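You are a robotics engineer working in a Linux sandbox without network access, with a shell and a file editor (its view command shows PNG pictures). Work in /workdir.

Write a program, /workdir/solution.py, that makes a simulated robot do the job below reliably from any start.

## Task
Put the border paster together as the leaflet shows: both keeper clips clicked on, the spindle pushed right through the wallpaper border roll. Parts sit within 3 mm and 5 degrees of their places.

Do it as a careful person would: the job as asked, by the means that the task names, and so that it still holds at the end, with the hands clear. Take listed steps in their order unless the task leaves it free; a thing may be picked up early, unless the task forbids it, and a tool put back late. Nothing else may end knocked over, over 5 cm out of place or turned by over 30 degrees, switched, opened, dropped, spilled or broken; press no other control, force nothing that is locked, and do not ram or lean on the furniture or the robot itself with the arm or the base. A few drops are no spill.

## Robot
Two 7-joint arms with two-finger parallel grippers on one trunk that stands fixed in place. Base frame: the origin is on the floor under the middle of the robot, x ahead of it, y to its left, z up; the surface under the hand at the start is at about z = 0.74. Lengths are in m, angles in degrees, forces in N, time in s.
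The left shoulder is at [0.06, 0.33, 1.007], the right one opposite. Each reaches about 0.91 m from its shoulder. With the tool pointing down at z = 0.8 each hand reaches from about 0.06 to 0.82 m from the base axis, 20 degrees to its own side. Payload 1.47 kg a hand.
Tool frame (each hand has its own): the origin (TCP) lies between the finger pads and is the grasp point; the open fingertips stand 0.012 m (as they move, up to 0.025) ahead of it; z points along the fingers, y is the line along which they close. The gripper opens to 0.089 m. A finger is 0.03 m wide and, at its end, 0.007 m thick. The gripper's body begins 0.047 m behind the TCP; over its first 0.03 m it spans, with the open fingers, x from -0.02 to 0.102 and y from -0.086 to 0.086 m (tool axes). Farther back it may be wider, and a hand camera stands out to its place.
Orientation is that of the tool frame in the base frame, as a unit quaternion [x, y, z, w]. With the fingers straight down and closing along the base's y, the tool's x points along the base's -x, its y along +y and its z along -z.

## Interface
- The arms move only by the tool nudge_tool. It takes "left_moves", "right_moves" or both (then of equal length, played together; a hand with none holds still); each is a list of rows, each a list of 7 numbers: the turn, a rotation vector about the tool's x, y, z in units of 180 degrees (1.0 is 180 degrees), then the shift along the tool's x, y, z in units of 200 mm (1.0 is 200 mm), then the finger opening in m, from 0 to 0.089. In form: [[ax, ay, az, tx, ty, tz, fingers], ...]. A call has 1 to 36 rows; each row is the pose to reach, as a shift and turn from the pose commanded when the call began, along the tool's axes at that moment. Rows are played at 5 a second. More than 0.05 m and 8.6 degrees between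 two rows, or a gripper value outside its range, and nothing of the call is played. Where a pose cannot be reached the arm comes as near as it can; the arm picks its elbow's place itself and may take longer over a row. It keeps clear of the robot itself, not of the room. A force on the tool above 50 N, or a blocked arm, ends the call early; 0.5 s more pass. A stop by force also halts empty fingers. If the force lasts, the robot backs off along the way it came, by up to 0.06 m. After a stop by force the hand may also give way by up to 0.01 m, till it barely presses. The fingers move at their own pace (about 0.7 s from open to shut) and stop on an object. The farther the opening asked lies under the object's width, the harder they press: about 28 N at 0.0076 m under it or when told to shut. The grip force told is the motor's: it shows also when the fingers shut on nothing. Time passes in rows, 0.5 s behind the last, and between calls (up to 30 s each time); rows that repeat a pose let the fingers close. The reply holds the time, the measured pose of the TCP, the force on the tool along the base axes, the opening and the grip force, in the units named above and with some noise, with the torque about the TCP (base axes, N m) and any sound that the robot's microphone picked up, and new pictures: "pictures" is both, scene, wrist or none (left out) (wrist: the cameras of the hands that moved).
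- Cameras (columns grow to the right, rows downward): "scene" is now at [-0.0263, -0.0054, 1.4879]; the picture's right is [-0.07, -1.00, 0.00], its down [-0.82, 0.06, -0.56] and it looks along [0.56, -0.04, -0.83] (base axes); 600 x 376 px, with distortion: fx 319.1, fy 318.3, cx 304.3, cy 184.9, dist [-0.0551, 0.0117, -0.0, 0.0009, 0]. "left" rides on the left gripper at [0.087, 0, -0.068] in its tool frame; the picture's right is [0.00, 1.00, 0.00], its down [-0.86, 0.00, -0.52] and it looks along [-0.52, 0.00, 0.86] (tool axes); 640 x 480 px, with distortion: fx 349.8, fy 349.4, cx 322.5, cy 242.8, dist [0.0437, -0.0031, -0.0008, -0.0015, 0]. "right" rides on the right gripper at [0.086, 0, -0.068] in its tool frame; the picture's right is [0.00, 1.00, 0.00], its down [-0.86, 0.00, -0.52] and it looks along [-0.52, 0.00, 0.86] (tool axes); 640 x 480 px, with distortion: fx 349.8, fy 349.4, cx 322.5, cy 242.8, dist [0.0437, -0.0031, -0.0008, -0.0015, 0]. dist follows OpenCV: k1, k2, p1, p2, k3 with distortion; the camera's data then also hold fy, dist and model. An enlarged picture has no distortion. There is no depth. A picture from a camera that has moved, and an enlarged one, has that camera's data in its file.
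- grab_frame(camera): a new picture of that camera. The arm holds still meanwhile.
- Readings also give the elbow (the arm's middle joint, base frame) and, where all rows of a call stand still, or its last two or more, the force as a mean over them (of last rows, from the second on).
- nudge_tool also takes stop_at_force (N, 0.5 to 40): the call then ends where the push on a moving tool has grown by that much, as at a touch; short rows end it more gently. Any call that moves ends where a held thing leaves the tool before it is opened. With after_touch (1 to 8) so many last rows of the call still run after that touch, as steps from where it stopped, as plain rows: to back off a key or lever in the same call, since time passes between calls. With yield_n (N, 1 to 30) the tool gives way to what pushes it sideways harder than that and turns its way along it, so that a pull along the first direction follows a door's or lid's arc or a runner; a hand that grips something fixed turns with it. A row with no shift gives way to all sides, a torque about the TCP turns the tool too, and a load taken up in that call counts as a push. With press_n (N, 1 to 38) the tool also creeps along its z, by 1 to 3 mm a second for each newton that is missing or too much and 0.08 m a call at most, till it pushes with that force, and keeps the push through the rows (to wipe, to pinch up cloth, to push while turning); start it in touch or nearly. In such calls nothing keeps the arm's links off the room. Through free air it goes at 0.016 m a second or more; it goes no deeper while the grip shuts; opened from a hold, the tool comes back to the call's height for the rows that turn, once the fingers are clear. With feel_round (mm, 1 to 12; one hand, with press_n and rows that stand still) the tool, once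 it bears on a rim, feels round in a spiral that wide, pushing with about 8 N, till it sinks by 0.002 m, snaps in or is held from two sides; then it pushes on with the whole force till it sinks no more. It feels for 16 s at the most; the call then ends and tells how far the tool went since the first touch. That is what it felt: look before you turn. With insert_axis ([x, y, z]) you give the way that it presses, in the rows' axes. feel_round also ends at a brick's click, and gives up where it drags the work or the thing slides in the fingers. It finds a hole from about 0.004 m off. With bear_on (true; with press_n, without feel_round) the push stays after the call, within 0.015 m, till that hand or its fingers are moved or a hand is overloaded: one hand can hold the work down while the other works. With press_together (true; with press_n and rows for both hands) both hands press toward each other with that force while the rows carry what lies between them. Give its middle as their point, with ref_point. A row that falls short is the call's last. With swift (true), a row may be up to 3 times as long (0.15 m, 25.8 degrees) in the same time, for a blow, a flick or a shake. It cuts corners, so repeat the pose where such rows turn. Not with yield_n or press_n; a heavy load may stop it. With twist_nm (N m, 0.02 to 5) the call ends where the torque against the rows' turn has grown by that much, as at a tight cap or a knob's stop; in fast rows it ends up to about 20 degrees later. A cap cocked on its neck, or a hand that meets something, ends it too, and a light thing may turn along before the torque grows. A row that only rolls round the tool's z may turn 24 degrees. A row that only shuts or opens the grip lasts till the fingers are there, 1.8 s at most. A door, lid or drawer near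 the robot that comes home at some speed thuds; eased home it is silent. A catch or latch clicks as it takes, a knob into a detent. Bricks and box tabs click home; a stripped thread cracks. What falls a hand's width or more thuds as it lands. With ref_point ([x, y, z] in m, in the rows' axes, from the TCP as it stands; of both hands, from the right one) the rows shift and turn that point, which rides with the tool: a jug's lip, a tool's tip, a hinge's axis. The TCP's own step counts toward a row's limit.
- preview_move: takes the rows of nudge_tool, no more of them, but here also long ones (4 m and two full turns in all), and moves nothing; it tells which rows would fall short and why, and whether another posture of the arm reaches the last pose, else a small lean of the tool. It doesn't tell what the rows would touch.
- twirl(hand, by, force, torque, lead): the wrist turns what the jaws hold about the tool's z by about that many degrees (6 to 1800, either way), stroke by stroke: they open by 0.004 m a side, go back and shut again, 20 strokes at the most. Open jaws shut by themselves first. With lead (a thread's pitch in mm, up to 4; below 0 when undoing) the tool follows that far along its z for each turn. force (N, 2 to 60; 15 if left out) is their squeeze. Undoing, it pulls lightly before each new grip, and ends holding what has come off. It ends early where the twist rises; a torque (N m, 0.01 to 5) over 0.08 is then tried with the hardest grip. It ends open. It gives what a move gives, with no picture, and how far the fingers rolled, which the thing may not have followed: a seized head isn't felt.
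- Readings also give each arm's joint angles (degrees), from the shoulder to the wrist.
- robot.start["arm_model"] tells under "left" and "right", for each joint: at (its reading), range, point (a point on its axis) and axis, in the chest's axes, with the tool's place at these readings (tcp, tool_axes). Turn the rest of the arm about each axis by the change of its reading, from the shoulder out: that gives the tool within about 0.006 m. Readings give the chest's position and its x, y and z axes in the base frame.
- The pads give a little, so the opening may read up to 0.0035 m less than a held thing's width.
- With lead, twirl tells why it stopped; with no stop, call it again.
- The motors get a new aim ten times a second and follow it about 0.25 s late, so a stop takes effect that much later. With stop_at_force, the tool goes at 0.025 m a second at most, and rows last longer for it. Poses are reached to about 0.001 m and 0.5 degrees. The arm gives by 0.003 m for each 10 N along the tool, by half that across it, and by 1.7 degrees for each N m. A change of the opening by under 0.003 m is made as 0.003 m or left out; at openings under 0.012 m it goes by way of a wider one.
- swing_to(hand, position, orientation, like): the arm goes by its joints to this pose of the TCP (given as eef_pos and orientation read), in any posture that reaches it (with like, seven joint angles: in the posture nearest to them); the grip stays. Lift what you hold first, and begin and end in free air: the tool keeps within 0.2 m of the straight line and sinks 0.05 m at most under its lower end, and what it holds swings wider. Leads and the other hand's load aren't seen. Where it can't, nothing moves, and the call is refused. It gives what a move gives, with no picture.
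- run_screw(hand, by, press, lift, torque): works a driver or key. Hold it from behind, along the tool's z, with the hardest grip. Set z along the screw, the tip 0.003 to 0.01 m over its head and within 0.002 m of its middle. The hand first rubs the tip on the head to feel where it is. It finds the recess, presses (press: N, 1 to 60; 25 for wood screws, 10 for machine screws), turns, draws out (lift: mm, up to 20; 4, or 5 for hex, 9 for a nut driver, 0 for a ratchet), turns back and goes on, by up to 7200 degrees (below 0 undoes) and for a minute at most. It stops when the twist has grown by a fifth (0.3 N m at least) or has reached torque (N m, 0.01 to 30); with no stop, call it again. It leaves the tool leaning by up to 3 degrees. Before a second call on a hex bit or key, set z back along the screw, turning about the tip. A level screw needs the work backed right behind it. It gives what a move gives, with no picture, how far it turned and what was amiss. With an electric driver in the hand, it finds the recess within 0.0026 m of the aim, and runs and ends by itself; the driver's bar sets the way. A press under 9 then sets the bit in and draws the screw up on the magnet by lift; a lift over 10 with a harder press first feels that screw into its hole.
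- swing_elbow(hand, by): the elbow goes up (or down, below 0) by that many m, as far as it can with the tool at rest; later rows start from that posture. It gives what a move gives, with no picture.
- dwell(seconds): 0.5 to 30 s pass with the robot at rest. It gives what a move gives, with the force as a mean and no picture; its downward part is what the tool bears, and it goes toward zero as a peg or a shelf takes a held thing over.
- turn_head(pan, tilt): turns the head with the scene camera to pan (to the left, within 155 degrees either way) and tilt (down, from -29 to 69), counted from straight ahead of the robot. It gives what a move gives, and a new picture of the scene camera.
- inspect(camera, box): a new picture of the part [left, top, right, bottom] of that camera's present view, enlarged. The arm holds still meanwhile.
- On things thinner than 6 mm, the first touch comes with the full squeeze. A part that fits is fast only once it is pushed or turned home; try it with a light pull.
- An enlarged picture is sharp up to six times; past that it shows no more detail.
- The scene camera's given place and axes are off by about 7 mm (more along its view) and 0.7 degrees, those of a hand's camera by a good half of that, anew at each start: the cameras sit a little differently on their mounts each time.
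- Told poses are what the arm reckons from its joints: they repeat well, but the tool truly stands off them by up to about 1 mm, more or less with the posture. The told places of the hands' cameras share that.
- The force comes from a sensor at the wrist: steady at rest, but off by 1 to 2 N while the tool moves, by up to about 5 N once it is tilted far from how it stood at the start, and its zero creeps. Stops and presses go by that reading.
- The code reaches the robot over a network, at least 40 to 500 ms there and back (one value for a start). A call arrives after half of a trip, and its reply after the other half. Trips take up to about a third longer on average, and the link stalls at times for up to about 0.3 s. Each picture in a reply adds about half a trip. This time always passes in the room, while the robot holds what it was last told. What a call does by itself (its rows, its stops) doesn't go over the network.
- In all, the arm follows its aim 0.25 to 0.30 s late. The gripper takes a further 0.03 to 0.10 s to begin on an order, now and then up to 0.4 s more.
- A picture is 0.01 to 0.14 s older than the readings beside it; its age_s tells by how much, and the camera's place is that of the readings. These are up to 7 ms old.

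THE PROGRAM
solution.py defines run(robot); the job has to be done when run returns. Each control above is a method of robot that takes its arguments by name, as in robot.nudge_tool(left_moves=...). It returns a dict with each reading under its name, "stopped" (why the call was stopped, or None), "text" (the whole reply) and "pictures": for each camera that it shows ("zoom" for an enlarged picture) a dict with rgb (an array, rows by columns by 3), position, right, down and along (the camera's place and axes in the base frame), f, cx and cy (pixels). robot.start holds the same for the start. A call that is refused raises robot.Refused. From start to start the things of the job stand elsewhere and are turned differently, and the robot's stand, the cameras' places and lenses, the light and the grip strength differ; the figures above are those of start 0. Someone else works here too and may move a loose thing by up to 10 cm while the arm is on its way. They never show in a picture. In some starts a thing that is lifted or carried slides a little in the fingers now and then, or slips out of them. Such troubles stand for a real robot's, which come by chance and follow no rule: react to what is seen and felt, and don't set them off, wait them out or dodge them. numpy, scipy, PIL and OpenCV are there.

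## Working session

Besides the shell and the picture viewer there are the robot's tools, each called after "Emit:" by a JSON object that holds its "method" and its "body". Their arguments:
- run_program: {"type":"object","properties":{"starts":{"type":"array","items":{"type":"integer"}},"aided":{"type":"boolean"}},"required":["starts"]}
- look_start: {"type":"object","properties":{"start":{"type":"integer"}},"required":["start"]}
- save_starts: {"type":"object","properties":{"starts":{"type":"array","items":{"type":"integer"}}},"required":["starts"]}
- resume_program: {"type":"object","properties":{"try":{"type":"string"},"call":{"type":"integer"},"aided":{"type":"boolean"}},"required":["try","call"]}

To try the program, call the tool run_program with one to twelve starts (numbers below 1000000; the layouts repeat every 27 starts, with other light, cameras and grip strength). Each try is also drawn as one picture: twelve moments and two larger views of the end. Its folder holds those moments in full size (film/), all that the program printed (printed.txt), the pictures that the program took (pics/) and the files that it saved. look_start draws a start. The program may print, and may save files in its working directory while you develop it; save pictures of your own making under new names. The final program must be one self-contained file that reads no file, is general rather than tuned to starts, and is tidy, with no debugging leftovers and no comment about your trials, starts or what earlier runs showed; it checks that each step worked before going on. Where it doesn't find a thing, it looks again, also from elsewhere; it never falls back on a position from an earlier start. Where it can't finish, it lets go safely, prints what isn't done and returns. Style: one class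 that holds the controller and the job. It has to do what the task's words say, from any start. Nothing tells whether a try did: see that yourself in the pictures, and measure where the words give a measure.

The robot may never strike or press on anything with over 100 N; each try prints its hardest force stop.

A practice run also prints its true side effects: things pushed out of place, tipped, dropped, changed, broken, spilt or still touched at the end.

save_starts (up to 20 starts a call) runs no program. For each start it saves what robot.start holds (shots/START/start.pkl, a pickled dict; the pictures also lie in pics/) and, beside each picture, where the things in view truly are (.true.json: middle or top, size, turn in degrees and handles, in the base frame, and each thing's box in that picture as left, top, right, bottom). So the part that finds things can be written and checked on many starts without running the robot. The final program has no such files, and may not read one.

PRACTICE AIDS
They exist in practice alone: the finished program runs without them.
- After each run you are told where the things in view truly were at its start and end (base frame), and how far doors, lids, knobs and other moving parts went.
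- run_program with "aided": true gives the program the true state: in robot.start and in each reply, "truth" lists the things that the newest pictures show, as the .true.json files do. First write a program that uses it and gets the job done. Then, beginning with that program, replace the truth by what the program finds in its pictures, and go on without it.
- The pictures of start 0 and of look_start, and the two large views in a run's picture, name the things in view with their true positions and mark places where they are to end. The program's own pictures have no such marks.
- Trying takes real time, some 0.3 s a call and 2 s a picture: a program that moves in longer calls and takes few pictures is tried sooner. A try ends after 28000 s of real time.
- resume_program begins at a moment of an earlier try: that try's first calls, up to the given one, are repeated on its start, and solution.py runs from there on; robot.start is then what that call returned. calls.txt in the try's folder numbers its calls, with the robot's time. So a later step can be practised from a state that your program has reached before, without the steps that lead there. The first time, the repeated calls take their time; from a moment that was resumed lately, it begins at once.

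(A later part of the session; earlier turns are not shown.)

```bash
cd /workdir; cat runs/018_start68/log.txt | tail -30; ls dev; wc -l dev/p*.py; cat dev/x.py; cat dev/hooks.py
```

```text
[579] Traceback (most recent call last):
  File "solution.py", line 2018, in run
    try: MAIN(JOB)
         ~~~~^^^^^
  File "solution.py", line 2039, in MAIN
    c = project(v, t.pose[:3, 3])[0][0].astype(int)
        ~~~~~~~^^^^^^^^^^^^^^^^^^
  File "solution.py", line 333, in project
    local = (np.atleast_2d(points) - view.pose[:3, 3]) @ view.pose[:3, :3]
                                     ^^^^^^^^^
AttributeError: 'NoneType' object has no attribute 'pose'

[579] END cpu 0 MB 143
ba.py
ba2.py
build.sh
ccheck.py
cstat.py
dims.py
dry.py
hooks.py
lg.sh
lib.py
lst.py
mini.py
mont.py
off.py
p1_geom.py
p2_models.py
p3_vision.py
p4_arm.py
p5_find.py
p6_job.py
rect.py
rv.py
show.py
st.py
sub.py
surv.py
t1.py
t10.py
t11.py
t12.py
t2.py
t3.py
t4.py
t5.py
t6.py
t7.py
t8.py
t9.py
truth.py
tsurv.py
tsurv.sh
vs.py
x.py
x1.py
x_survey.py
  171 dev/p1_geom.py
  135 dev/p2_models.py
  188 dev/p3_vision.py
  231 dev/p4_arm.py
  306 dev/p5_find.py
  857 dev/p6_job.py
 1888 total
RESUME = '/workdir/runs/015_start68/state_246.pkl'
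def MAIN(job):
    t = job.things['clip 1']; ims = []
    for side in (1, -1):
        v = job.look_at(t.pose[:3, 3], heading(-side * t.pose[:, 2]), 50, 0.17)
        c = project(v, t.pose[:3, 3])[0][0].astype(int)
        ims.append(job.robot.inspect(camera=job.active, box=[int(c[0]-80), int(c[1]-60), int(c[0]+80), int(c[1]+60)])['pictures']['zoom']['rgb'][:, :, ::-1])
    cv2.imwrite('z.png', np.hstack(ims))
    job.finish(job.work(job.left[:1]))


# ================= development hooks =================
import pickle, time, traceback
np.set_printoptions(precision=2, suppress=True, linewidth=220)
LOG = open('log.txt', 'w'); VIEWS = []; JOB = None
def log(*a):
    print(f"[{JOB.state['time']:.0f}]" if JOB else '', *a, file=LOG, flush=True)
def err6(A, B):
    e = untwist(inverse(A) @ B); return np.r_[e[3:] / MM, e[:3] / DEG].round(1).tolist()
class Spy:
    def __init__(s, robot): s.r = robot; s.start = robot.start; s.Refused = robot.Refused; s.n = 0; s.truth = robot.start.get('truth'); s.snap = True
    def __getattr__(s, name):
        def call(**k):
            try: r = getattr(s.r, name)(**k)
            except s.r.Refused as e: log('   REFUSED', name, str(e)[:200]); raise
            s.n += 1
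            if r.get('truth'): s.truth = r['truth']
            h = k.get('hand') or ('left' if 'left_moves' in k else 'right')
            if r.get('stopped') and 'as much as was asked' not in r['stopped'] and 'feel_round' not in k: log(f'   #{s.n} stop', r['stopped'][:90], r[h + '_contact_force'])
            for l in r['text'].split('\n'):
                if 'sound' in l or 'heard' in l or 'microphone' in l: log(f'   #{s.n}', l[:120])
            return r
        return call
def wrap(name, before=None, after=None):
    f = getattr(PasterJob, name)
    def g(self, *a, **k):
        if before: before(self, *a, **k)
        r = f(self, *a, **k)
        if after: after(self, r, *a, **k)
        return r
    setattr(PasterJob, name, g)
def a_look(self, v, hand, *a, **k):
    v.n = self.robot.n
    VIEWS.append(dict(n=v.n, hand=hand, pose=v.pose, tool=v.tool, doubt=v.doubt, tint=v.tint, g=self.opening(hand), table=self.table, truth=self.robot.truth, held=self.held and (self.held.name, self.held.grip.copy()),
                      before={n: (t.kind.name, t.pose.copy(), t.lost, t.place is not None) for n, t in self.things.items()}))
def note(self):
    if VIEWS: VIEWS[-1]['after'] = {n: (t.kind.name, t.pose.copy(), t.lost, t.place is not None) for n, t in self.things.items()}
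wrap('look', after=a_look)
def terr(self, t):
    tr = self.robot.truth
    if not tr: return ''
    c = [T for n, T, _ in true_poses(tr if isinstance(tr, list) else tr['things']) if n == t.kind.name]
    if not c: return '?'
    T = min(c, key=lambda T: np.linalg.norm((T - t.pose)[:3, 3])); return ((t.pose - T)[:3, 3] / MM).round().astype(int).tolist()
def b_dis(s, views, names, wanted=None, earlier=()): s.known = {n: t for n, t in s.things.items() if not t.lost}
def a_dis(s, r, views, names, wanted=None, earlier=()):
    note(s); new = [f"{n}{terr(s, t)}" for n, t in s.things.items() if not t.lost and s.known.get(n) is not t]
    un = [n for n in s.unfound() if n in names and n not in ('pot', 'leaflet')]
    if new or un: log(f'  #{s.robot.n} discover', wanted or '', 'new', *new, 'unfound', un)
wrap('discover', before=b_dis, after=a_dis)
def a_obs(s, r, v, wanted=None, earlier=()):
    b = VIEWS[-1]['before']
    moved = [f"{n}{np.linalg.norm((b[n][1] - t.pose)[:3, 3]) * 1000:.0f}" for n, t in s.things.items() if n in b and np.linalg.norm((b[n][1] - t.pose)[:3, 3]) > 0.004]
    e = terr(s, s.things[wanted]) if wanted in s.things else ''
    if moved or e == '?' or (e and max(map(abs, e)) > 1): log(f'  #{v.n} observe', wanted, e, 'moved', *moved)
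wrap('observe', after=a_obs)
wrap('calibrate', after=lambda s, r, h: log('mount', h, err6(CAMERA_MOUNT, s.mounts[h]), 'table', round(s.table, 4), 'frame', s.frame.pose[:3, 3] / MM, round(heading(s.frame.pose[:, 0]), 2), terr(s, s.frame)))
wrap('fit_part', before=lambda s, t, p: log('STEP', t.name, f'#{s.robot.n}'))
wrap('set_aside', before=lambda s, t, p: log('ASIDE', t.name, f'#{s.robot.n}', (p[:3, 3] / MM).round(), round(heading(p[:, 0]))))
wrap('choose_drag', after=lambda s, r, st: log('DRAG', f'#{s.robot.n}', r[0].point / MM, err6(np.eye(4), r[1][-1])))
wrap('drag_frame', after=lambda s, r, st: log('  dragged', s.frame.pose[:3, 3] / MM, round(heading(s.frame.pose[:, 0]), 2), terr(s, s.frame)))
wrap('search', before=lambda s, n: n in s.unfound() and log('SEARCH', n, f'#{s.robot.n}'))
def a_take(s, p, *a):
    z = p.pick.tool[:3, 2]; log(f'  took {p.hand} cost {getattr(p, "cost", 0):.1f} tilt {angle(z, np.array([0, 0, -1.])):.0f} gaps {p.pick.gap*1000:.0f}/{p.put.gap*1000 if hasattr(p, "put") else 0:.0f} g {s.opening(p.hand)*1000:.1f} F {s.state[p.hand+"_grip_force"]} q {p.pick.joints.round().astype(int).tolist()}')
wrap('take', after=a_take)
def lag(s, hand): return ((s.tool(hand) - s.aims[hand])[:3, 3] @ s.frame.pose[:3, :3] / MM).round(1).tolist()
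def a_round(s, r, hand, force): log(f'   #{s.robot.n} ROUND', [l[-32:] for l in s.state['text'].split('\n') if 'first touch' in l], (s.state['stopped'] or '')[30:80])
wrap('feel_round', after=a_round)
wrap('press_till_snap', after=lambda s, r, h: log(f'   #{s.robot.n} press', r, s.state[h + '_contact_force'], 'lag', lag(s, h)))
wrap('ease', after=lambda s, r, h: log(f'   #{s.robot.n} eased', s.state[h + '_contact_force']))
_play = PasterJob.play
def play(s, hand, poses, **o):
    r = _play(s, hand, poses, **o)
    if s.held and s.held.name == 'frame': log(f'   #{s.robot.n} dragplay', len(poses), s.state[hand + '_contact_force'], s.state[hand + '_ft_torque'], 'lag', err6(s.aims[hand], s.tool(hand)))
    return r
PasterJob.play = play
def snapshot(s, steps):
    d = {k: v for k, v in vars(s).items() if k not in ('robot', 'state', 'known')}
    d['things'] = {n: SimpleNamespace(**{**vars(t), 'kind': SimpleNamespace(name=t.kind.name), 'view': SimpleNamespace(**{**vars(t.view), 'layers': {}, 'free': None})}) for n, t in s.things.items()}
    d['kinds'] = None; d['roster'] = {n: SimpleNamespace(name=k.name) for n, k in s.roster.items()}
    if SNAP: pickle.dump((d, len(steps), [h for h in HANDS if s.mounts[h] is CAMERA_MOUNT]), open(f'state_{s.robot.n}.pkl', 'wb'))
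SNAP = True
wrap('advance', before=lambda s, st: any(np.allclose(t.place[:3, 3], st[0][1][:3, 3]) for t in s.fitted()) or snapshot(s, st))
RESUME = None
def resumed(robot):
    d, n, _ = pickle.load(open(RESUME, 'rb')); job = PasterJob.__new__(PasterJob); vars(job).update(d)
    job.robot, job.state, job.kinds = robot, robot.start, make_kinds()
    job.roster = {k: job.kinds[v.name] for k, v in job.roster.items()}
    for t in job.things.values(): t.kind = job.kinds[t.kind.name]
    job.frame.kind.shape.riders = [(p.kind.shape, p.place) for p in job.fitted()]
    job.left = [(job.kinds[name], place) for name, place in make_steps()][-n:]
    return job
def a_feel(s, r, hand, *a, **k):
    if s.state['stopped'] or r > 0.002: log(f'   #{s.robot.n} feel', k.get('force', 6), 'stop' if s.state['stopped'] else 'ran', f'short {r * 1000:.1f}', s.state[hand + '_contact_force'])
wrap('feel_to', after=a_feel)
_fh = fit_held
def fit_held(view, kind, grip, things, *a):
    f = _fh(view, kind, grip, things, *a); e = err6(view.tool @ shift(z=0.01), f.pose @ inverse(grip) @ shift(z=0.01))
    JOB.lastheld = f"#{view.n} held {f.share:.2f}/{f.count} slid {[e[0], e[2], e[4]]}"; return f
wrap('measure_held', after=lambda s, r: note(s))
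def b_mf(s, v): s.f0 = s.frame.pose.copy()
def a_mf(s, r, v):
    note(s); h = s.held; e = err6(s.f0, s.frame.pose)
    if h: log(' ', s.lastheld, *(['frame', e] if max(map(abs, e)) > 0.6 else []), 'off', err6(s.frame.pose @ h.place, s.things[h.name].pose) if hasattr(h, 'place') else '', 'lag', lag(s, h.hand))
wrap('measure_frame', before=b_mf, after=a_mf)
_fe = fit_edges
def fit_edges(*a, **k):
    global LASTFIT
    LASTFIT = _fe(*a, **k); return LASTFIT
wrap('is_seen_at', after=lambda s, r, t, p, v: log(f'  #{s.robot.n}', 'fitted' if r else 'NOTSEEN', f'{LASTFIT.share:.2f}/{LASTFIT.count}', err6(s.frame.pose @ p, LASTFIT.pose), 'true', terr(s, t)))
_print = print
def print(*a, **k):
    _print(*a, **k)
    if 'file' not in k: log('PRINT', *a)
def run(robot):
    global JOB
    JOB = resumed(Spy(robot)) if RESUME else PasterJob(Spy(robot)); t0 = time.process_time()
    try: MAIN(JOB)
    except Exception: log(traceback.format_exc()); _print('CRASH')
    import resource; log('END cpu', round(time.process_time() - t0), 'MB', resource.getrusage(0).ru_maxrss // 1024)
    pickle.dump([{k: x for k, x in v.items() if k != 'view'} for v in VIEWS], open('views.pkl', 'wb'))
MAIN = lambda job: job.finish(job.work(job.left)) if RESUME else job.run()
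def watch(s, v):
    tr = s.robot.truth
    if not tr or v.doubt != SHARP: return
    for n, T, t in true_poses(tr):
        c = [x for x in s.things.values() if x.kind.name == n]
        if len(c) == s.kinds[n].count and n != 'leaflet' and not (s.held and s.things[s.held.name].kind.name == n):
            d = min(np.linalg.norm((x.pose - T)[:3, 3]) for x in c)
            key = (n, tuple((T[:3, 3] * 100).round()))
            if d > 0.012 and key not in SEEN: SEEN.add(key); log(f'  #{v.n} TRUTH', n, f'is {d * 1000:.0f} off, at', t['centre'], t['yaw'], t.get('tilt'))
SEEN = set()
wrap('look', after=lambda s, v, h: watch(s, v))
```

```bash
cd /workdir; cat dev/p6_job.py
```

```text
# ---------------------------------------------------------------- the job

class PasterJob:
    """Drives the robot through the leaflet's steps. A setback is raised as a RuntimeError."""

    def __init__(self, robot):
        self.robot = robot
        self.state = robot.start
        self.kinds = make_kinds()
        self.roster = {kind.name + suffix: kind for kind in self.kinds.values()
                       for suffix in ([""] if kind.count == 1 else [" 1", " 2"])}
        chest = np.array(self.state["chest position"])
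        self.arms = {hand: make_arm(self.state["arm_model"][hand], chest) for hand in HANDS}
        self.aims = {hand: self.tool(hand) for hand in HANDS}
        self.openings = dict.fromkeys(HANDS, WIDE_OPEN)
        self.mounts = dict.fromkeys(HANDS, CAMERA_MOUNT)
        self.tints = {camera: table_tint(picture) for camera, picture in self.state["pictures"].items()}
        self.table = 0.74
        self.things = {}
        self.held = None
        self.unloaded = np.zeros(3)
        self.active = None
        self.worktop = None
        self.barred = []
        self.refuted = []

    # ------------------------------------------------------------ readings

    def tool(self, hand):
        pose = shift(*self.state[hand + "_eef_pos"])
        pose[:3, :3] = Rotation.from_quat(self.state[hand + "_orientation"]).as_matrix()
        return pose

    def joints(self, hand):
        return np.array(self.state[hand + "_joint angles"])

    def opening(self, hand):
        return self.state[hand + "_opening"]

    def force(self, hand):
        return np.array(self.state[hand + "_contact_force"])

    @property
    def frame(self):
        return self.things["frame"]

    # ------------------------------------------------------------ moving

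    def play(self, hand, poses, **options):
        """Plays tool poses as rows. Returns whether they ran to the end."""
        for first in range(0, len(poses), 36):
            batch, start = poses[first:first + 36], self.aims[hand]
            rows = [[*(untwist(inverse(start) @ pose) / ([np.pi] * 3 + [0.2] * 3)), self.openings[hand]] for pose in batch]
            self.state = self.robot.nudge_tool(**{hand + "_moves": np.array(rows).tolist()}, **options)
            self.aims[hand] = batch[-1]
            if self.state["stopped"]:
                # The commanded pose stays on the rows' line, as far along as the tool got.
                line = [start] + [pose for a, b in zip([start] + batch, batch) for pose in between(a, b, 0.3 * MM)]
                self.aims[hand] = min(line, key=lambda pose: gap_between(pose, self.tool(hand)))
            # A hand that has given way is no longer aimed where it was sent.
            if np.linalg.norm(self.force(hand)) < 2.5 and gap_between(self.aims[hand], self.tool(hand)) > 3 * MM:
                self.aims[hand] = self.tool(hand)
            self.check_held()
            if self.state["stopped"]:
                return False
        return True

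    def glide(self, hand, pose, step=0.03):
        """A straight move through free air."""
        for _ in range(2):
            has_run = self.play(hand, between(self.aims[hand], pose, step))
            if gap_between(self.tool(hand), pose) < 4 * MM:
                return
            self.aims[hand] = self.tool(hand)
            if not has_run:
                break
        raise RuntimeError("the arm did not get to its pose")

    def feel_to(self, hand, *poses, step=4 * MM, force=6):
        """Moves through the poses until something pushes back. Returns how far the tool is short of the last."""
        starts = (self.aims[hand],) + poses
        self.play(hand, [pose for a, b in zip(starts, poses) for pose in between(a, b, step)], stop_at_force=force)
        return np.linalg.norm((self.tool(hand) - poses[-1])[:3, 3])

    def feel_round(self, hand, force):
        """Lets the held part feel for its opening in a small spiral, and presses it down."""
        self.play(hand, [self.aims[hand]] * 12, press_n=force, feel_round=3, insert_axis=(-self.aims[hand][2, :3]).tolist())
        self.aims[hand] = self.tool(hand)

    def ease(self, hand):
        """Takes the push or pull off a hand that bears down on something or has hold of it."""
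        for _ in range(5):
            if abs(self.force(hand)[2] - self.unloaded[2]) > 2.5:
                self.play(hand, [raised(self.aims[hand], 0.3 * MM * (self.force(hand) - self.unloaded)[2])] * 2)

    def press_till_snap(self, hand):
        """Bears down harder and harder. Returns whether a snap was heard."""
        for _ in range(12):
            if "snap" not in self.state["text"] and self.force(hand)[2] - self.unloaded[2] < 29:
                self.play(hand, [raised(self.aims[hand], -1 * MM), raised(self.aims[hand], -2 * MM)])
        return "snap" in self.state["text"]

    def set_opening(self, hand, opening):
        self.openings[hand] = float(np.clip(opening, 0, WIDE_OPEN))
        self.play(hand, [self.aims[hand]] * 2)

    def check_held(self):
        if self.held and self.opening(self.held.hand) < self.held.pinch.width - 5 * MM:
            name = self.held.name
            self.things[name].pose = self.tool(self.held.hand) @ self.held.grip
            self.things[name].lost = True
            self.held = None
            raise RuntimeError(f"the {name} slipped out of the fingers")

    def cloud(self, but=()):
        """Points on all that stands about."""
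        but = list(but) + ([self.held.name] if self.held else [])
        points = [apply(thing.pose, thing.kind.shape.skin) for name, thing in self.things.items() if name not in but]
        return np.vstack(points + [np.zeros((0, 3))])

    def room(self, tool, boxes, cloud):
        """The least gap between a hand's boxes and the table or the cloud."""
        return min(lowest(boxes, tool) - self.table, room_in(boxes, nearby(tool, cloud)))

    def path_room(self, hand, tools, cloud):
        """The least gap round the hand and its load along these tool poses."""
        boxes = hand_boxes(self.opening(hand), self.opening(hand))
        rooms = [self.room(tool, boxes, cloud) for tool in tools]
        if self.held and self.held.hand == hand:
            bounds = self.things[self.held.name].kind.shape.bounds
            rooms += [min(room_in(bounds, apply(inverse(tool @ self.held.grip), cloud)),
                          lowest(bounds, tool @ self.held.grip) - self.table) for tool in tools]
        return min(rooms)

    def swing_is_clear(self, hand, start, end, cloud):
        shares = np.linspace(0, 1, 3 + int(np.abs(end - start).max() / 5))
        tools = [arm_chain(self.arms[hand], start + (end - start) * share)[0] for share in shares]
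        heights = [tool[2, 3] for tool in tools]
        return min(heights) > min(heights[0], heights[-1]) - 0.04 and self.path_room(hand, tools, cloud) > 12 * MM

    def swing(self, hand, pose, joints):
        try:
            self.state = self.robot.swing_to(hand=hand, position=pose[:3, 3].tolist(), like=joints.tolist(),
                                             orientation=Rotation.from_matrix(pose[:3, :3]).as_quat().tolist())
        except self.robot.Refused:
            return False
        arrived = gap_between(self.tool(hand), pose) < 3 * MM
        self.aims[hand] = pose if arrived else self.tool(hand)
        self.check_held()
        return arrived

    def routes(self, hand, goal, joints):
        """Yields ways to the goal, the lowest first, as (pose, joint angles): up, across by swings, and down."""
        arm, start = self.arms[hand], self.aims[hand]
        for detour in (False, True):
            for height in self.table + np.array([0, 0.1, 0.14, 0.17, 0.2, 0.24, 0.29, 0.35]):
                ends = [raised(pose, max(0, height - pose[2, 3])) for pose in (start, goal)]
                near = [self.joints(hand) if ends[0] is start or height <= start[2, 3] else
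                        posture(arm, ends[0], self.joints(hand)), posture(arm, ends[1], joints)]
                if near[0] is None or near[1] is None:
                    continue
                stops = list(zip(ends, near))
                if detour:
                    middle = np.r_[(near[0][0] + near[0][2] + near[1][0] + near[1][2]) / 2, 0, 0, 115, 0, 65,
                                   (near[0][6] + near[1][6]) / 2]
                    pose = arm_chain(arm, middle)[0]
                    pose = raised(pose, max(height, min(start[2, 3], goal[2, 3])) - pose[2, 3])
                    stops.insert(1, (pose, posture(arm, pose, middle)))
                if stops[1][1] is not None:
                    yield stops

    def travel(self, hand, goal, joints=None):
        """Brings a hand to a pose in free air, clear of all that is known."""
        if self.active not in (None, hand):
            self.park(self.active)
        self.active = hand
        cloud = self.cloud()
        if gap_between(self.aims[hand], goal) < 0.04 and self.path_room(hand, between(self.aims[hand], goal, 0.01), cloud) > 0:
            return self.glide(hand, goal)
        for stops in self.routes(hand, goal, joints):
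            if all(self.swing_is_clear(hand, a[1], b[1], cloud) for a, b in zip(stops, stops[1:])):
                if stops[0][0][2, 3] > self.aims[hand][2, 3] + 1 * MM:
                    self.glide(hand, stops[0][0], 0.02)
                if all(self.swing(hand, *stop) for stop in stops[1:]):
                    if stops[-1][0][2, 3] > goal[2, 3] + 1 * MM:
                        self.glide(hand, goal, 0.02)
                    return None
                break
        self.barred.append((hand, goal))
        raise RuntimeError("found no way for the arm")

    def park(self, hand):
        side = np.sign(self.arms[hand].points[0, 1])
        self.active = hand
        self.travel(hand, shift(0.36, side * 0.6, self.table + 0.3) @ turn("z", 180 + side * 42) @ DOWN)
        self.active = None

    # ------------------------------------------------------------ seeing

    def look(self, hand):
        """A picture from a hand's camera, with the fingers as screens."""
        picture = self.robot.grab_frame(camera=hand)["pictures"][hand]
        for thing in self.things.values():
            thing.view.layers.clear()
        # The camera's axes are told to more digits than the tool's.
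        tool = at(told_pose(picture) @ inverse(CAMERA_MOUNT), self.state[hand + "_eef_pos"])
        doubt = ROUGH if self.mounts[hand] is CAMERA_MOUNT else SHARP
        view = make_view(picture, tool @ self.mounts[hand], doubt, self.tints[hand])
        view.tool = tool
        view.screens = [(finger_model(self.opening(hand)), tool), (link_model(self.opening(hand)), tool)]
        if self.held and self.held.hand == hand:
            self.things[self.held.name].pose = tool @ self.held.grip
        return view

    def look_at(self, target, bearing, slope, distance, hands=None):
        """A picture of the target from about that side, or None if no arm can get there."""
        if hands is None:
            hands = sorted(HANDS, key=lambda hand: abs(self.arms[hand].points[0, 1] - target[1]) - 0.3 * (hand == self.active))
        cloud = self.cloud()
        for aside, steeper, hand in itertools.product((0, 25, -25, 50, -50), (0, 12, -12), hands):
            pose = camera_pose(np.array(target), bearing + aside, slope + steeper, distance)
            if posture(self.arms[hand], pose) is not None and self.path_room(hand, [pose], cloud) > 0.03:
                try:
                    self.travel(hand, pose)
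                except RuntimeError:
                    continue
                if self.openings[hand] < WIDE_OPEN:
                    self.set_opening(hand, WIDE_OPEN)
                return self.look(hand)
        return None

    def others(self, name):
        """The things whose whereabouts are known, but for this one and what is fitted to it."""
        return [thing for key, thing in self.things.items() if key != name and not thing.lost
                and (thing.place is None or not (self.frame.lost or name == "frame"))]

    def loose(self):
        return [thing for name, thing in self.things.items()
                if thing.place is None and not (self.held and self.held.name == name)]

    def fitted(self):
        return [thing for thing in self.things.values() if thing.place is not None]

    def unfound(self):
        return [name for name in self.roster if name not in self.things or self.things[name].lost]

    def move_frame_to(self, pose):
        self.frame.pose = pose
        for thing in self.fitted():
            thing.pose = pose @ thing.place

    def set_place(self, thing, place):
        """Notes that a part is fitted at a place in the frame, or with None that it is not."""
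        thing.place, thing.lost = place, place is None
        self.frame.kind.shape.riders = [(part.kind.shape, part.place) for part in self.fitted()]
        self.move_frame_to(self.frame.pose)

    def remeasure(self, view, thing):
        """Fits a loose thing anew. Returns whether the picture shows it where it was."""
        others = self.others(thing.name)
        fit = settle([view], thing.kind, thing.pose, self.table, others, (4 if thing.view.doubt == SHARP else 10) * MM)
        mark_unexplained([view], others)
        if merit([view], thing.kind, fit) < 0:
            return False
        if thing.kind.round and view.doubt == thing.view.doubt == SHARP:
            both = settle([view, thing.view], thing.kind, fit.pose, self.table, others, 2 * MM)
            fit = both if both.share > 0.85 * fit.share else fit
        thing.pose, thing.view, thing.lost = fit.pose, view, False
        if thing.name == "frame":
            self.move_frame_to(fit.pose)
        return True

    def note(self, name, pose, view):
        thing = self.things.setdefault(name, SimpleNamespace(name=name, kind=self.roster[name], place=None))
        thing.pose, thing.view, thing.lost = pose, view, False
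        if name == "frame":
            self.move_frame_to(pose)

    def discover(self, views, names, wanted=None, earlier=()):
        """Searches pictures for things. The best finds come first, as they may explain what others seemed to be."""
        while True:
            names = [name for name in names if name in self.unfound() and name != "leaflet"]
            known, finds, taken = self.others(None), [], []
            mark_unexplained([*views, *earlier], known)
            for name, view in itertools.product({self.roster[name].name: name for name in names[::-1]}.values(), views):
                kind = self.roster[name]
                fit = find(view, [*views, *earlier], kind, self.table, known, name == wanted)
                if fit:
                    doubts = sum(sort is kind and np.linalg.norm((pose - fit.pose)[:3, 3]) < 0.03 for sort, pose in self.refuted)
                    finds.append((fit.merit - 0.15 * doubts, name, fit))
            for _, name, fit in sorted(finds, key=lambda found: -found[0]):
< truncated lines 294-589 >
...l_to(held.hand, raised(pose, 0.025) @ inverse(held.grip), raised(pose, -0.002) @ inverse(held.grip), force=4)
        self.let_go(PUT_GAPS[0])

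    def set_aside(self, thing, pose):
        plan = self.take(thing.name, lambda thing: self.plan(thing, leans(thing.kind, pose), self.way_up))
        self.lift()
        self.set_down(plan.put.pose, plan.put.joints)
        self.observe(self.look(plan.hand), thing.name)

    def held_at(self, place, up=0.0, out=0.0):
        """The tool pose that holds the part at its place in the frame, or off it."""
        return self.frame.pose @ shift(x=out, z=up) @ place @ inverse(self.held.grip)

    def is_at(self, kind, pose, place, distance, degrees):
        error = untwist(inverse(self.frame.pose @ place) @ pose)
        return np.linalg.norm(error[3:]) < distance and np.linalg.norm(error[int(kind.round):3]) < degrees * DEG

    def hover(self, plan, out=0.0):
        """Carries the part high over the frame and measures both there. Returns its height over its place."""
        corners = apply(plan.place, self.things[plan.name].kind.shape.corners)
        high = max(self.things[plan.name].kind.lead + 0.012, 0.115 - corners[:, 2].min())
        self.travel(plan.hand, self.held_at(plan.place, high, out), plan.put.joints)
        self.measure_frame(self.measure_held())
        self.unloaded = self.force(plan.hand)
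        return high

    def lag(self, hand):
        """The level shift that makes up for how far the arm stands beside its aim."""
        return shift(*np.clip((self.aims[hand] - self.tool(hand))[:2, 3], -2 * MM, 2 * MM))

    def lower_in(self, plan):
        """Lowers the held part into its place in the frame; a clip is pressed on till it snaps."""
        hand, thing = plan.hand, self.things[plan.name]
        lead, is_clip, high = thing.kind.lead, thing.kind.name == "clip", self.hover(plan)
        if high > lead + 0.03:
            self.feel_to(hand, self.held_at(plan.place, high - 0.01), self.held_at(plan.place, lead + 0.012), step=5 * MM)
            self.measure_frame(self.measure_held())
        for attempt, (x, y) in enumerate(((0, 0), (0, 0), (0.7, 0), (-0.7, 0), (0, 1.2), (0, -1.2), (1.4, 0), (-1.4, 0))):
            place = shift(x * MM, y * MM) @ plan.place
            self.feel_to(hand, self.held_at(place, lead + 0.008), self.held_at(place, lead + 0.003), step=3 * MM)
            way = [self.lag(hand) @ self.held_at(place, up) for up in (lead + 0.0025, 0.002 if is_clip else -0.0015)]
            self.feel_to(hand, *way, step=(1.5 if is_clip else 3) * MM, force=14 if is_clip else 6)
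            if (attempt or not is_clip) and (self.tool(hand) - self.held_at(place))[2, 3] > 5 * MM:
                self.feel_round(hand, 8)
            is_low = (self.tool(hand) - self.held_at(place))[2, 3] < 6 * MM
            if is_clip:
                has_snapped = is_low and self.press_till_snap(hand)
                self.ease(hand)
                if has_snapped:
                    return None
            self.measure_frame(self.measure_held())
            # How deep the bright rod lies in the fingers is hard to see.
            is_home = self.is_at(thing.kind, thing.pose, plan.place, (5.5 if thing.name == "rod" else 2.5) * MM, 4)
            if is_home and not is_clip:
                return None
            self.play(hand, between(self.aims[hand], raised(self.aims[hand], 0.005), 1 * MM))
            if is_home and self.force(hand)[2] - self.unloaded[2] < -5:
                return self.ease(hand)
            self.feel_to(hand, self.held_at(plan.place, lead + 0.012), force=10)
            self.measure_frame(self.measure_held())
        raise RuntimeError(f"the {plan.name} does not go into its place")

    def push_through(self, plan):
        """Pushes the held spindle through both walls and the roll, giving way to what presses it from aside."""
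        hand, thing = plan.hand, self.things[plan.name]
        high = self.hover(plan, SPINDLE_RUN)
        self.feel_to(hand, self.held_at(plan.place, high - 0.01, SPINDLE_RUN), self.held_at(plan.place, 0, SPINDLE_RUN),
                     step=5 * MM)
        self.measure_frame(self.measure_held())
        knob, self.unloaded, out, give = shift(x=0.095), self.force(hand), SPINDLE_RUN, np.zeros(3)
        for pitch, yaw in ((0, 0), (0, 0), (0, 0), (1.3, 0), (-1.3, 0), (2.6, 0), (-2.6, 0), (0, 1), (0, -1)):
            place = shift(*plan.place[:3, 3]) @ knob @ turn("y", pitch) @ turn("z", yaw) @ inverse(knob) @ at(plan.place, 0)
            for goal in [goal for goal in (0.15, 0.1, 0.05, 0.03, 0.01, -0.0005) if goal < out - 0.001]:
                way = [self.held_at(shift(*give) @ place, 0, far) for far in (out, goal)]
                short, out = self.feel_to(hand, *way, step=3 * MM, force=7), goal
                give += (self.force(hand) - self.unloaded) @ self.frame.pose[:3, :3] * [0, 0.12 * MM, 0.25 * MM]
                if short > 4 * MM:
                    break
            self.measure_frame(self.measure_held())
            out = (inverse(self.frame.pose @ plan.place) @ thing.pose)[0, 3]
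            if out < 1.5 * MM:
                return
            out, give = min(out + 0.01, SPINDLE_RUN), give * [0, 0, 0.5]
            self.feel_to(hand, self.held_at(shift(*give) @ place, 0, out), force=10)
        self.feel_to(hand, self.held_at(plan.place, 0, SPINDLE_RUN), force=10)
        raise RuntimeError("the spindle does not go through")

    def is_seen_at(self, thing, place, views):
        """Whether pictures show a part at this place in the frame. In doubt it is looked at from other sides too."""
        for bearing in (120, -120, None):
            if views:
                self.measure_frame(views[-1])
                pose, others = self.frame.pose @ place, self.others(thing.name)
                fit = fit_edges(views, thing.kind.shape, pose, [3 * DEG] * 3 + [2 * MM] * 3, 3 * MM, screens_of(others))
                if (fit.share > 0.5 and colour_share(views, thing.kind, pose, others) > 0.3
                        and self.is_at(thing.kind, fit.pose, place, 3 * MM, 5)):
                    return True
            view = bearing and self.look_at((self.frame.pose @ place)[:3, 3], bearing, 60, 0.24)
            views = views + [view] if view else views
        return False

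    def check_fitted(self, thing):
        if not self.is_seen_at(thing, thing.place, [self.look(self.active)]):
            self.set_place(thing, None)
            raise RuntimeError(f"the {thing.name} did not stay at its place")

    def fit_part(self, thing, place):
        plan = self.take(thing.name, lambda thing: self.plan_fitting(thing, place))
        self.lift()
        (self.push_through if thing.name == "spindle" else self.lower_in)(plan)
        self.set_place(thing, plan.place)
        self.let_go(plan.put.gap)

    # ------------------------------------------------------------ making room

    def clear_way(self, thing, place):
        """Moves the part, or one that hems it in, so that it can be fitted. Returns whether that was possible."""
        lies = resting(thing.kind, self.table, True)
        options = [(thing, lies[0], lambda: self.plan_fitting(thing, place))]
        if not next(self.picks(thing), None):
            options += [(other, resting(other.kind, self.table, False)[0], lambda: next(self.picks(thing), None))
                        for other in self.loose() if other.kind.pinches and other.name not in ("frame", thing.name)
                        and np.linalg.norm((other.pose - thing.pose)[:2, 3]) < 0.2 and next(self.picks(thing, [other.name]), None)]
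        if thing.pose[2, 2] < -0.7 and not thing.kind.round:
            options += [(thing, lie, lambda: True) for lie in lies[1:3]]
        for moved, lie, helps in options:
            pose = self.helpful_pose(moved, lie, helps)
            if pose is not None:
                self.set_aside(moved, pose)
                return True
        return False

    def plan_drag(self, pinch, path):
        """A hand and grip to drag the frame along a path given in its own axes, or None."""
        poses = [self.frame.pose @ step for step in path]
        cloud = self.cloud([name for name, thing in self.things.items() if thing.place is not None or name == "frame"])
        for (_, choice, grip), hand in itertools.product(grips(self.frame.kind, poses[0])[:12], HANDS):
            if choice is pinch:
                tools = [pose @ inverse(grip) for pose in poses]
                pick = self.stance(hand, self.way_up(tools[0]), pinch, PICK_GAPS[1:], self.cloud(["frame"]))
                joints = pick and pick.joints
                for tool in tools + self.way_up(tools[-1]):
                    if leeway(self.arms[hand], joints) < 10 or self.room(tool, hand_boxes(0.03, pinch.width), cloud) < 5 * MM:
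                        break
                    joints = solve_joints(self.arms[hand], tool, joints)
                else:
                    pick.pose = poses[0]
                    return SimpleNamespace(hand=hand, name="frame", pinch=pinch, grip=grip, pick=pick)
        return None

    def choose_drag(self, steps):
        """The shortest drag after which the places of these steps can all be got at."""
        start = self.frame.pose
        cloud = self.cloud([name for name, thing in self.things.items() if thing.place is not None or name == "frame"])
        cloud = cloud[np.linalg.norm(cloud[:, :2] - start[:2, 3], axis=1) < 0.4][::2]
        body = np.array([[(-92, -1, -10), (92, 106, 115)]]) * MM
        for pinch, path in drags(self.frame.kind):
            if self.on_worktop(apply(start @ path[-1], self.frame.kind.shape.corners)) and all(
                    room_in(body, apply(inverse(start @ step), cloud)) > 0.01 for step in path[::-1]):
                self.move_frame_to(start @ path[-1])
                is_helpful = all(self.has_access(kind, place) for kind, place in steps[::-1])
                self.move_frame_to(start)
                if is_helpful and self.plan_drag(pinch, path):
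                    return pinch, path
        raise RuntimeError("found no better spot for the frame")

    def drag_frame(self, steps):
        pinch, path = self.choose_drag(steps)
        plan = self.take("frame", lambda frame: self.plan_drag(pinch, path))
        tools = [self.frame.pose @ step @ inverse(plan.grip) for step in path]
        self.play(plan.hand, [pose for a, b in zip(tools, tools[1:]) for pose in between(a, b, 3 * MM)])
        self.move_frame_to(self.tool(plan.hand) @ plan.grip)
        self.let_go(plan.pick.gap)
        self.observe(self.look(plan.hand), "frame")

    # ------------------------------------------------------------ the steps

    def advance(self, steps):
        """Does one thing toward the first of the steps. Returns whether that step is done."""
        kind, place = steps[0]
        if not self.search("frame"):
            raise RuntimeError("the frame is nowhere to be seen")
        for thing in self.fitted():
            if np.allclose(thing.place[:3, 3], place[:3, 3]):
                self.check_fitted(thing)
                return True
        # A part that was lost over its place may have dropped right into it.
        for thing in self.loose():
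            if thing.kind is kind and thing.lost and np.linalg.norm((thing.pose - self.frame.pose @ place)[:2, 3]) < 0.02:
                if self.is_seen_at(thing, place, []):
                    self.note(thing.name, self.frame.pose @ place, thing.view)
                    if kind.name != "clip":
                        self.set_place(thing, place)
                        return True
        names = [name for name, sort in self.roster.items()
                 if sort is kind and (name not in self.things or self.things[name].place is None)]
        if not any(self.search(name) for name in sorted(names, key=self.unfound().count)):
            raise RuntimeError(f"the {kind.name} is nowhere to be seen")
        # The frame is moved only when that is needed, and before the loose roll lies in it.
        ahead = steps[:2] if kind.name == "roll" else steps[:1]
        if not all(self.has_access(*step) for step in ahead):
            self.drag_frame(ahead)
            return False
        parts = [thing for thing in self.loose() if thing.kind is kind and not thing.lost]
        plans = [plan for plan in (self.plan_fitting(thing, place) for thing in parts) if plan]
        if plans:
            self.fit_part(self.things[min(plans, key=lambda plan: plan.cost).name], place)
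        elif not any(self.clear_way(thing, place) for thing in parts):
            for thing in parts:
                thing.lost = True
            raise RuntimeError(f"found no way to take the {kind.name}")
        return False

    def put_back(self):
        """Returns what the hand holds to where it was taken from. What sticks fast is let go where it is."""
        held = self.held
        if held and held.name != "frame" and self.feel_to(held.hand, raised(self.aims[held.hand], 0.03), force=8) < 5 * MM:
            self.set_down(held.pick.pose, held.pick.joints)
        elif held:
            self.ease(held.hand)
            self.let_go(PUT_GAPS[-1])

    def attempt(self, action, *arguments):
        """Runs an action. Returns its result, or None after a setback."""
        try:
            return action(*arguments) or False
        except (RuntimeError, self.robot.Refused) as setback:
            print(f"Setback: {setback}.")
            return None

    def prepare(self):
        if "frame" not in self.things:
            self.find_frame()
        for hand in HANDS[::-1]:
            if self.mounts[hand] is CAMERA_MOUNT and self.search("frame"):
                self.calibrate(hand)
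        self.survey()
        return True

    def work(self, steps):
        """Does the steps in their order. Returns those that are left."""
        tries = 0
        while steps and tries < 14:
            tries += 1
            outcome = None if self.attempt(self.put_back) is None else self.attempt(self.advance, steps)
            if outcome:
                steps, tries = steps[1:], 0
            elif outcome is None:
                # Whatever went wrong may have shifted the frame, so it is looked at anew.
                self.frame.lost = True
        return steps

    def run(self):
        steps = [(self.kinds[name], place) for name, place in make_steps()]
        if any(self.attempt(self.prepare) for _ in range(3)):
            steps = self.work(steps)
        self.finish(steps)

    def finish(self, steps):
        """Frees the hands and tells how things stand."""
        if self.attempt(self.put_back) is None and self.held:
            self.attempt(self.let_go, PUT_GAPS[0])
        if self.active:
            self.attempt(self.park, self.active)
        print("Not done: " + ", ".join(kind.name for kind, _ in steps) if steps else "The paster is put together.")


def run(robot):
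    PasterJob(robot).run()
```

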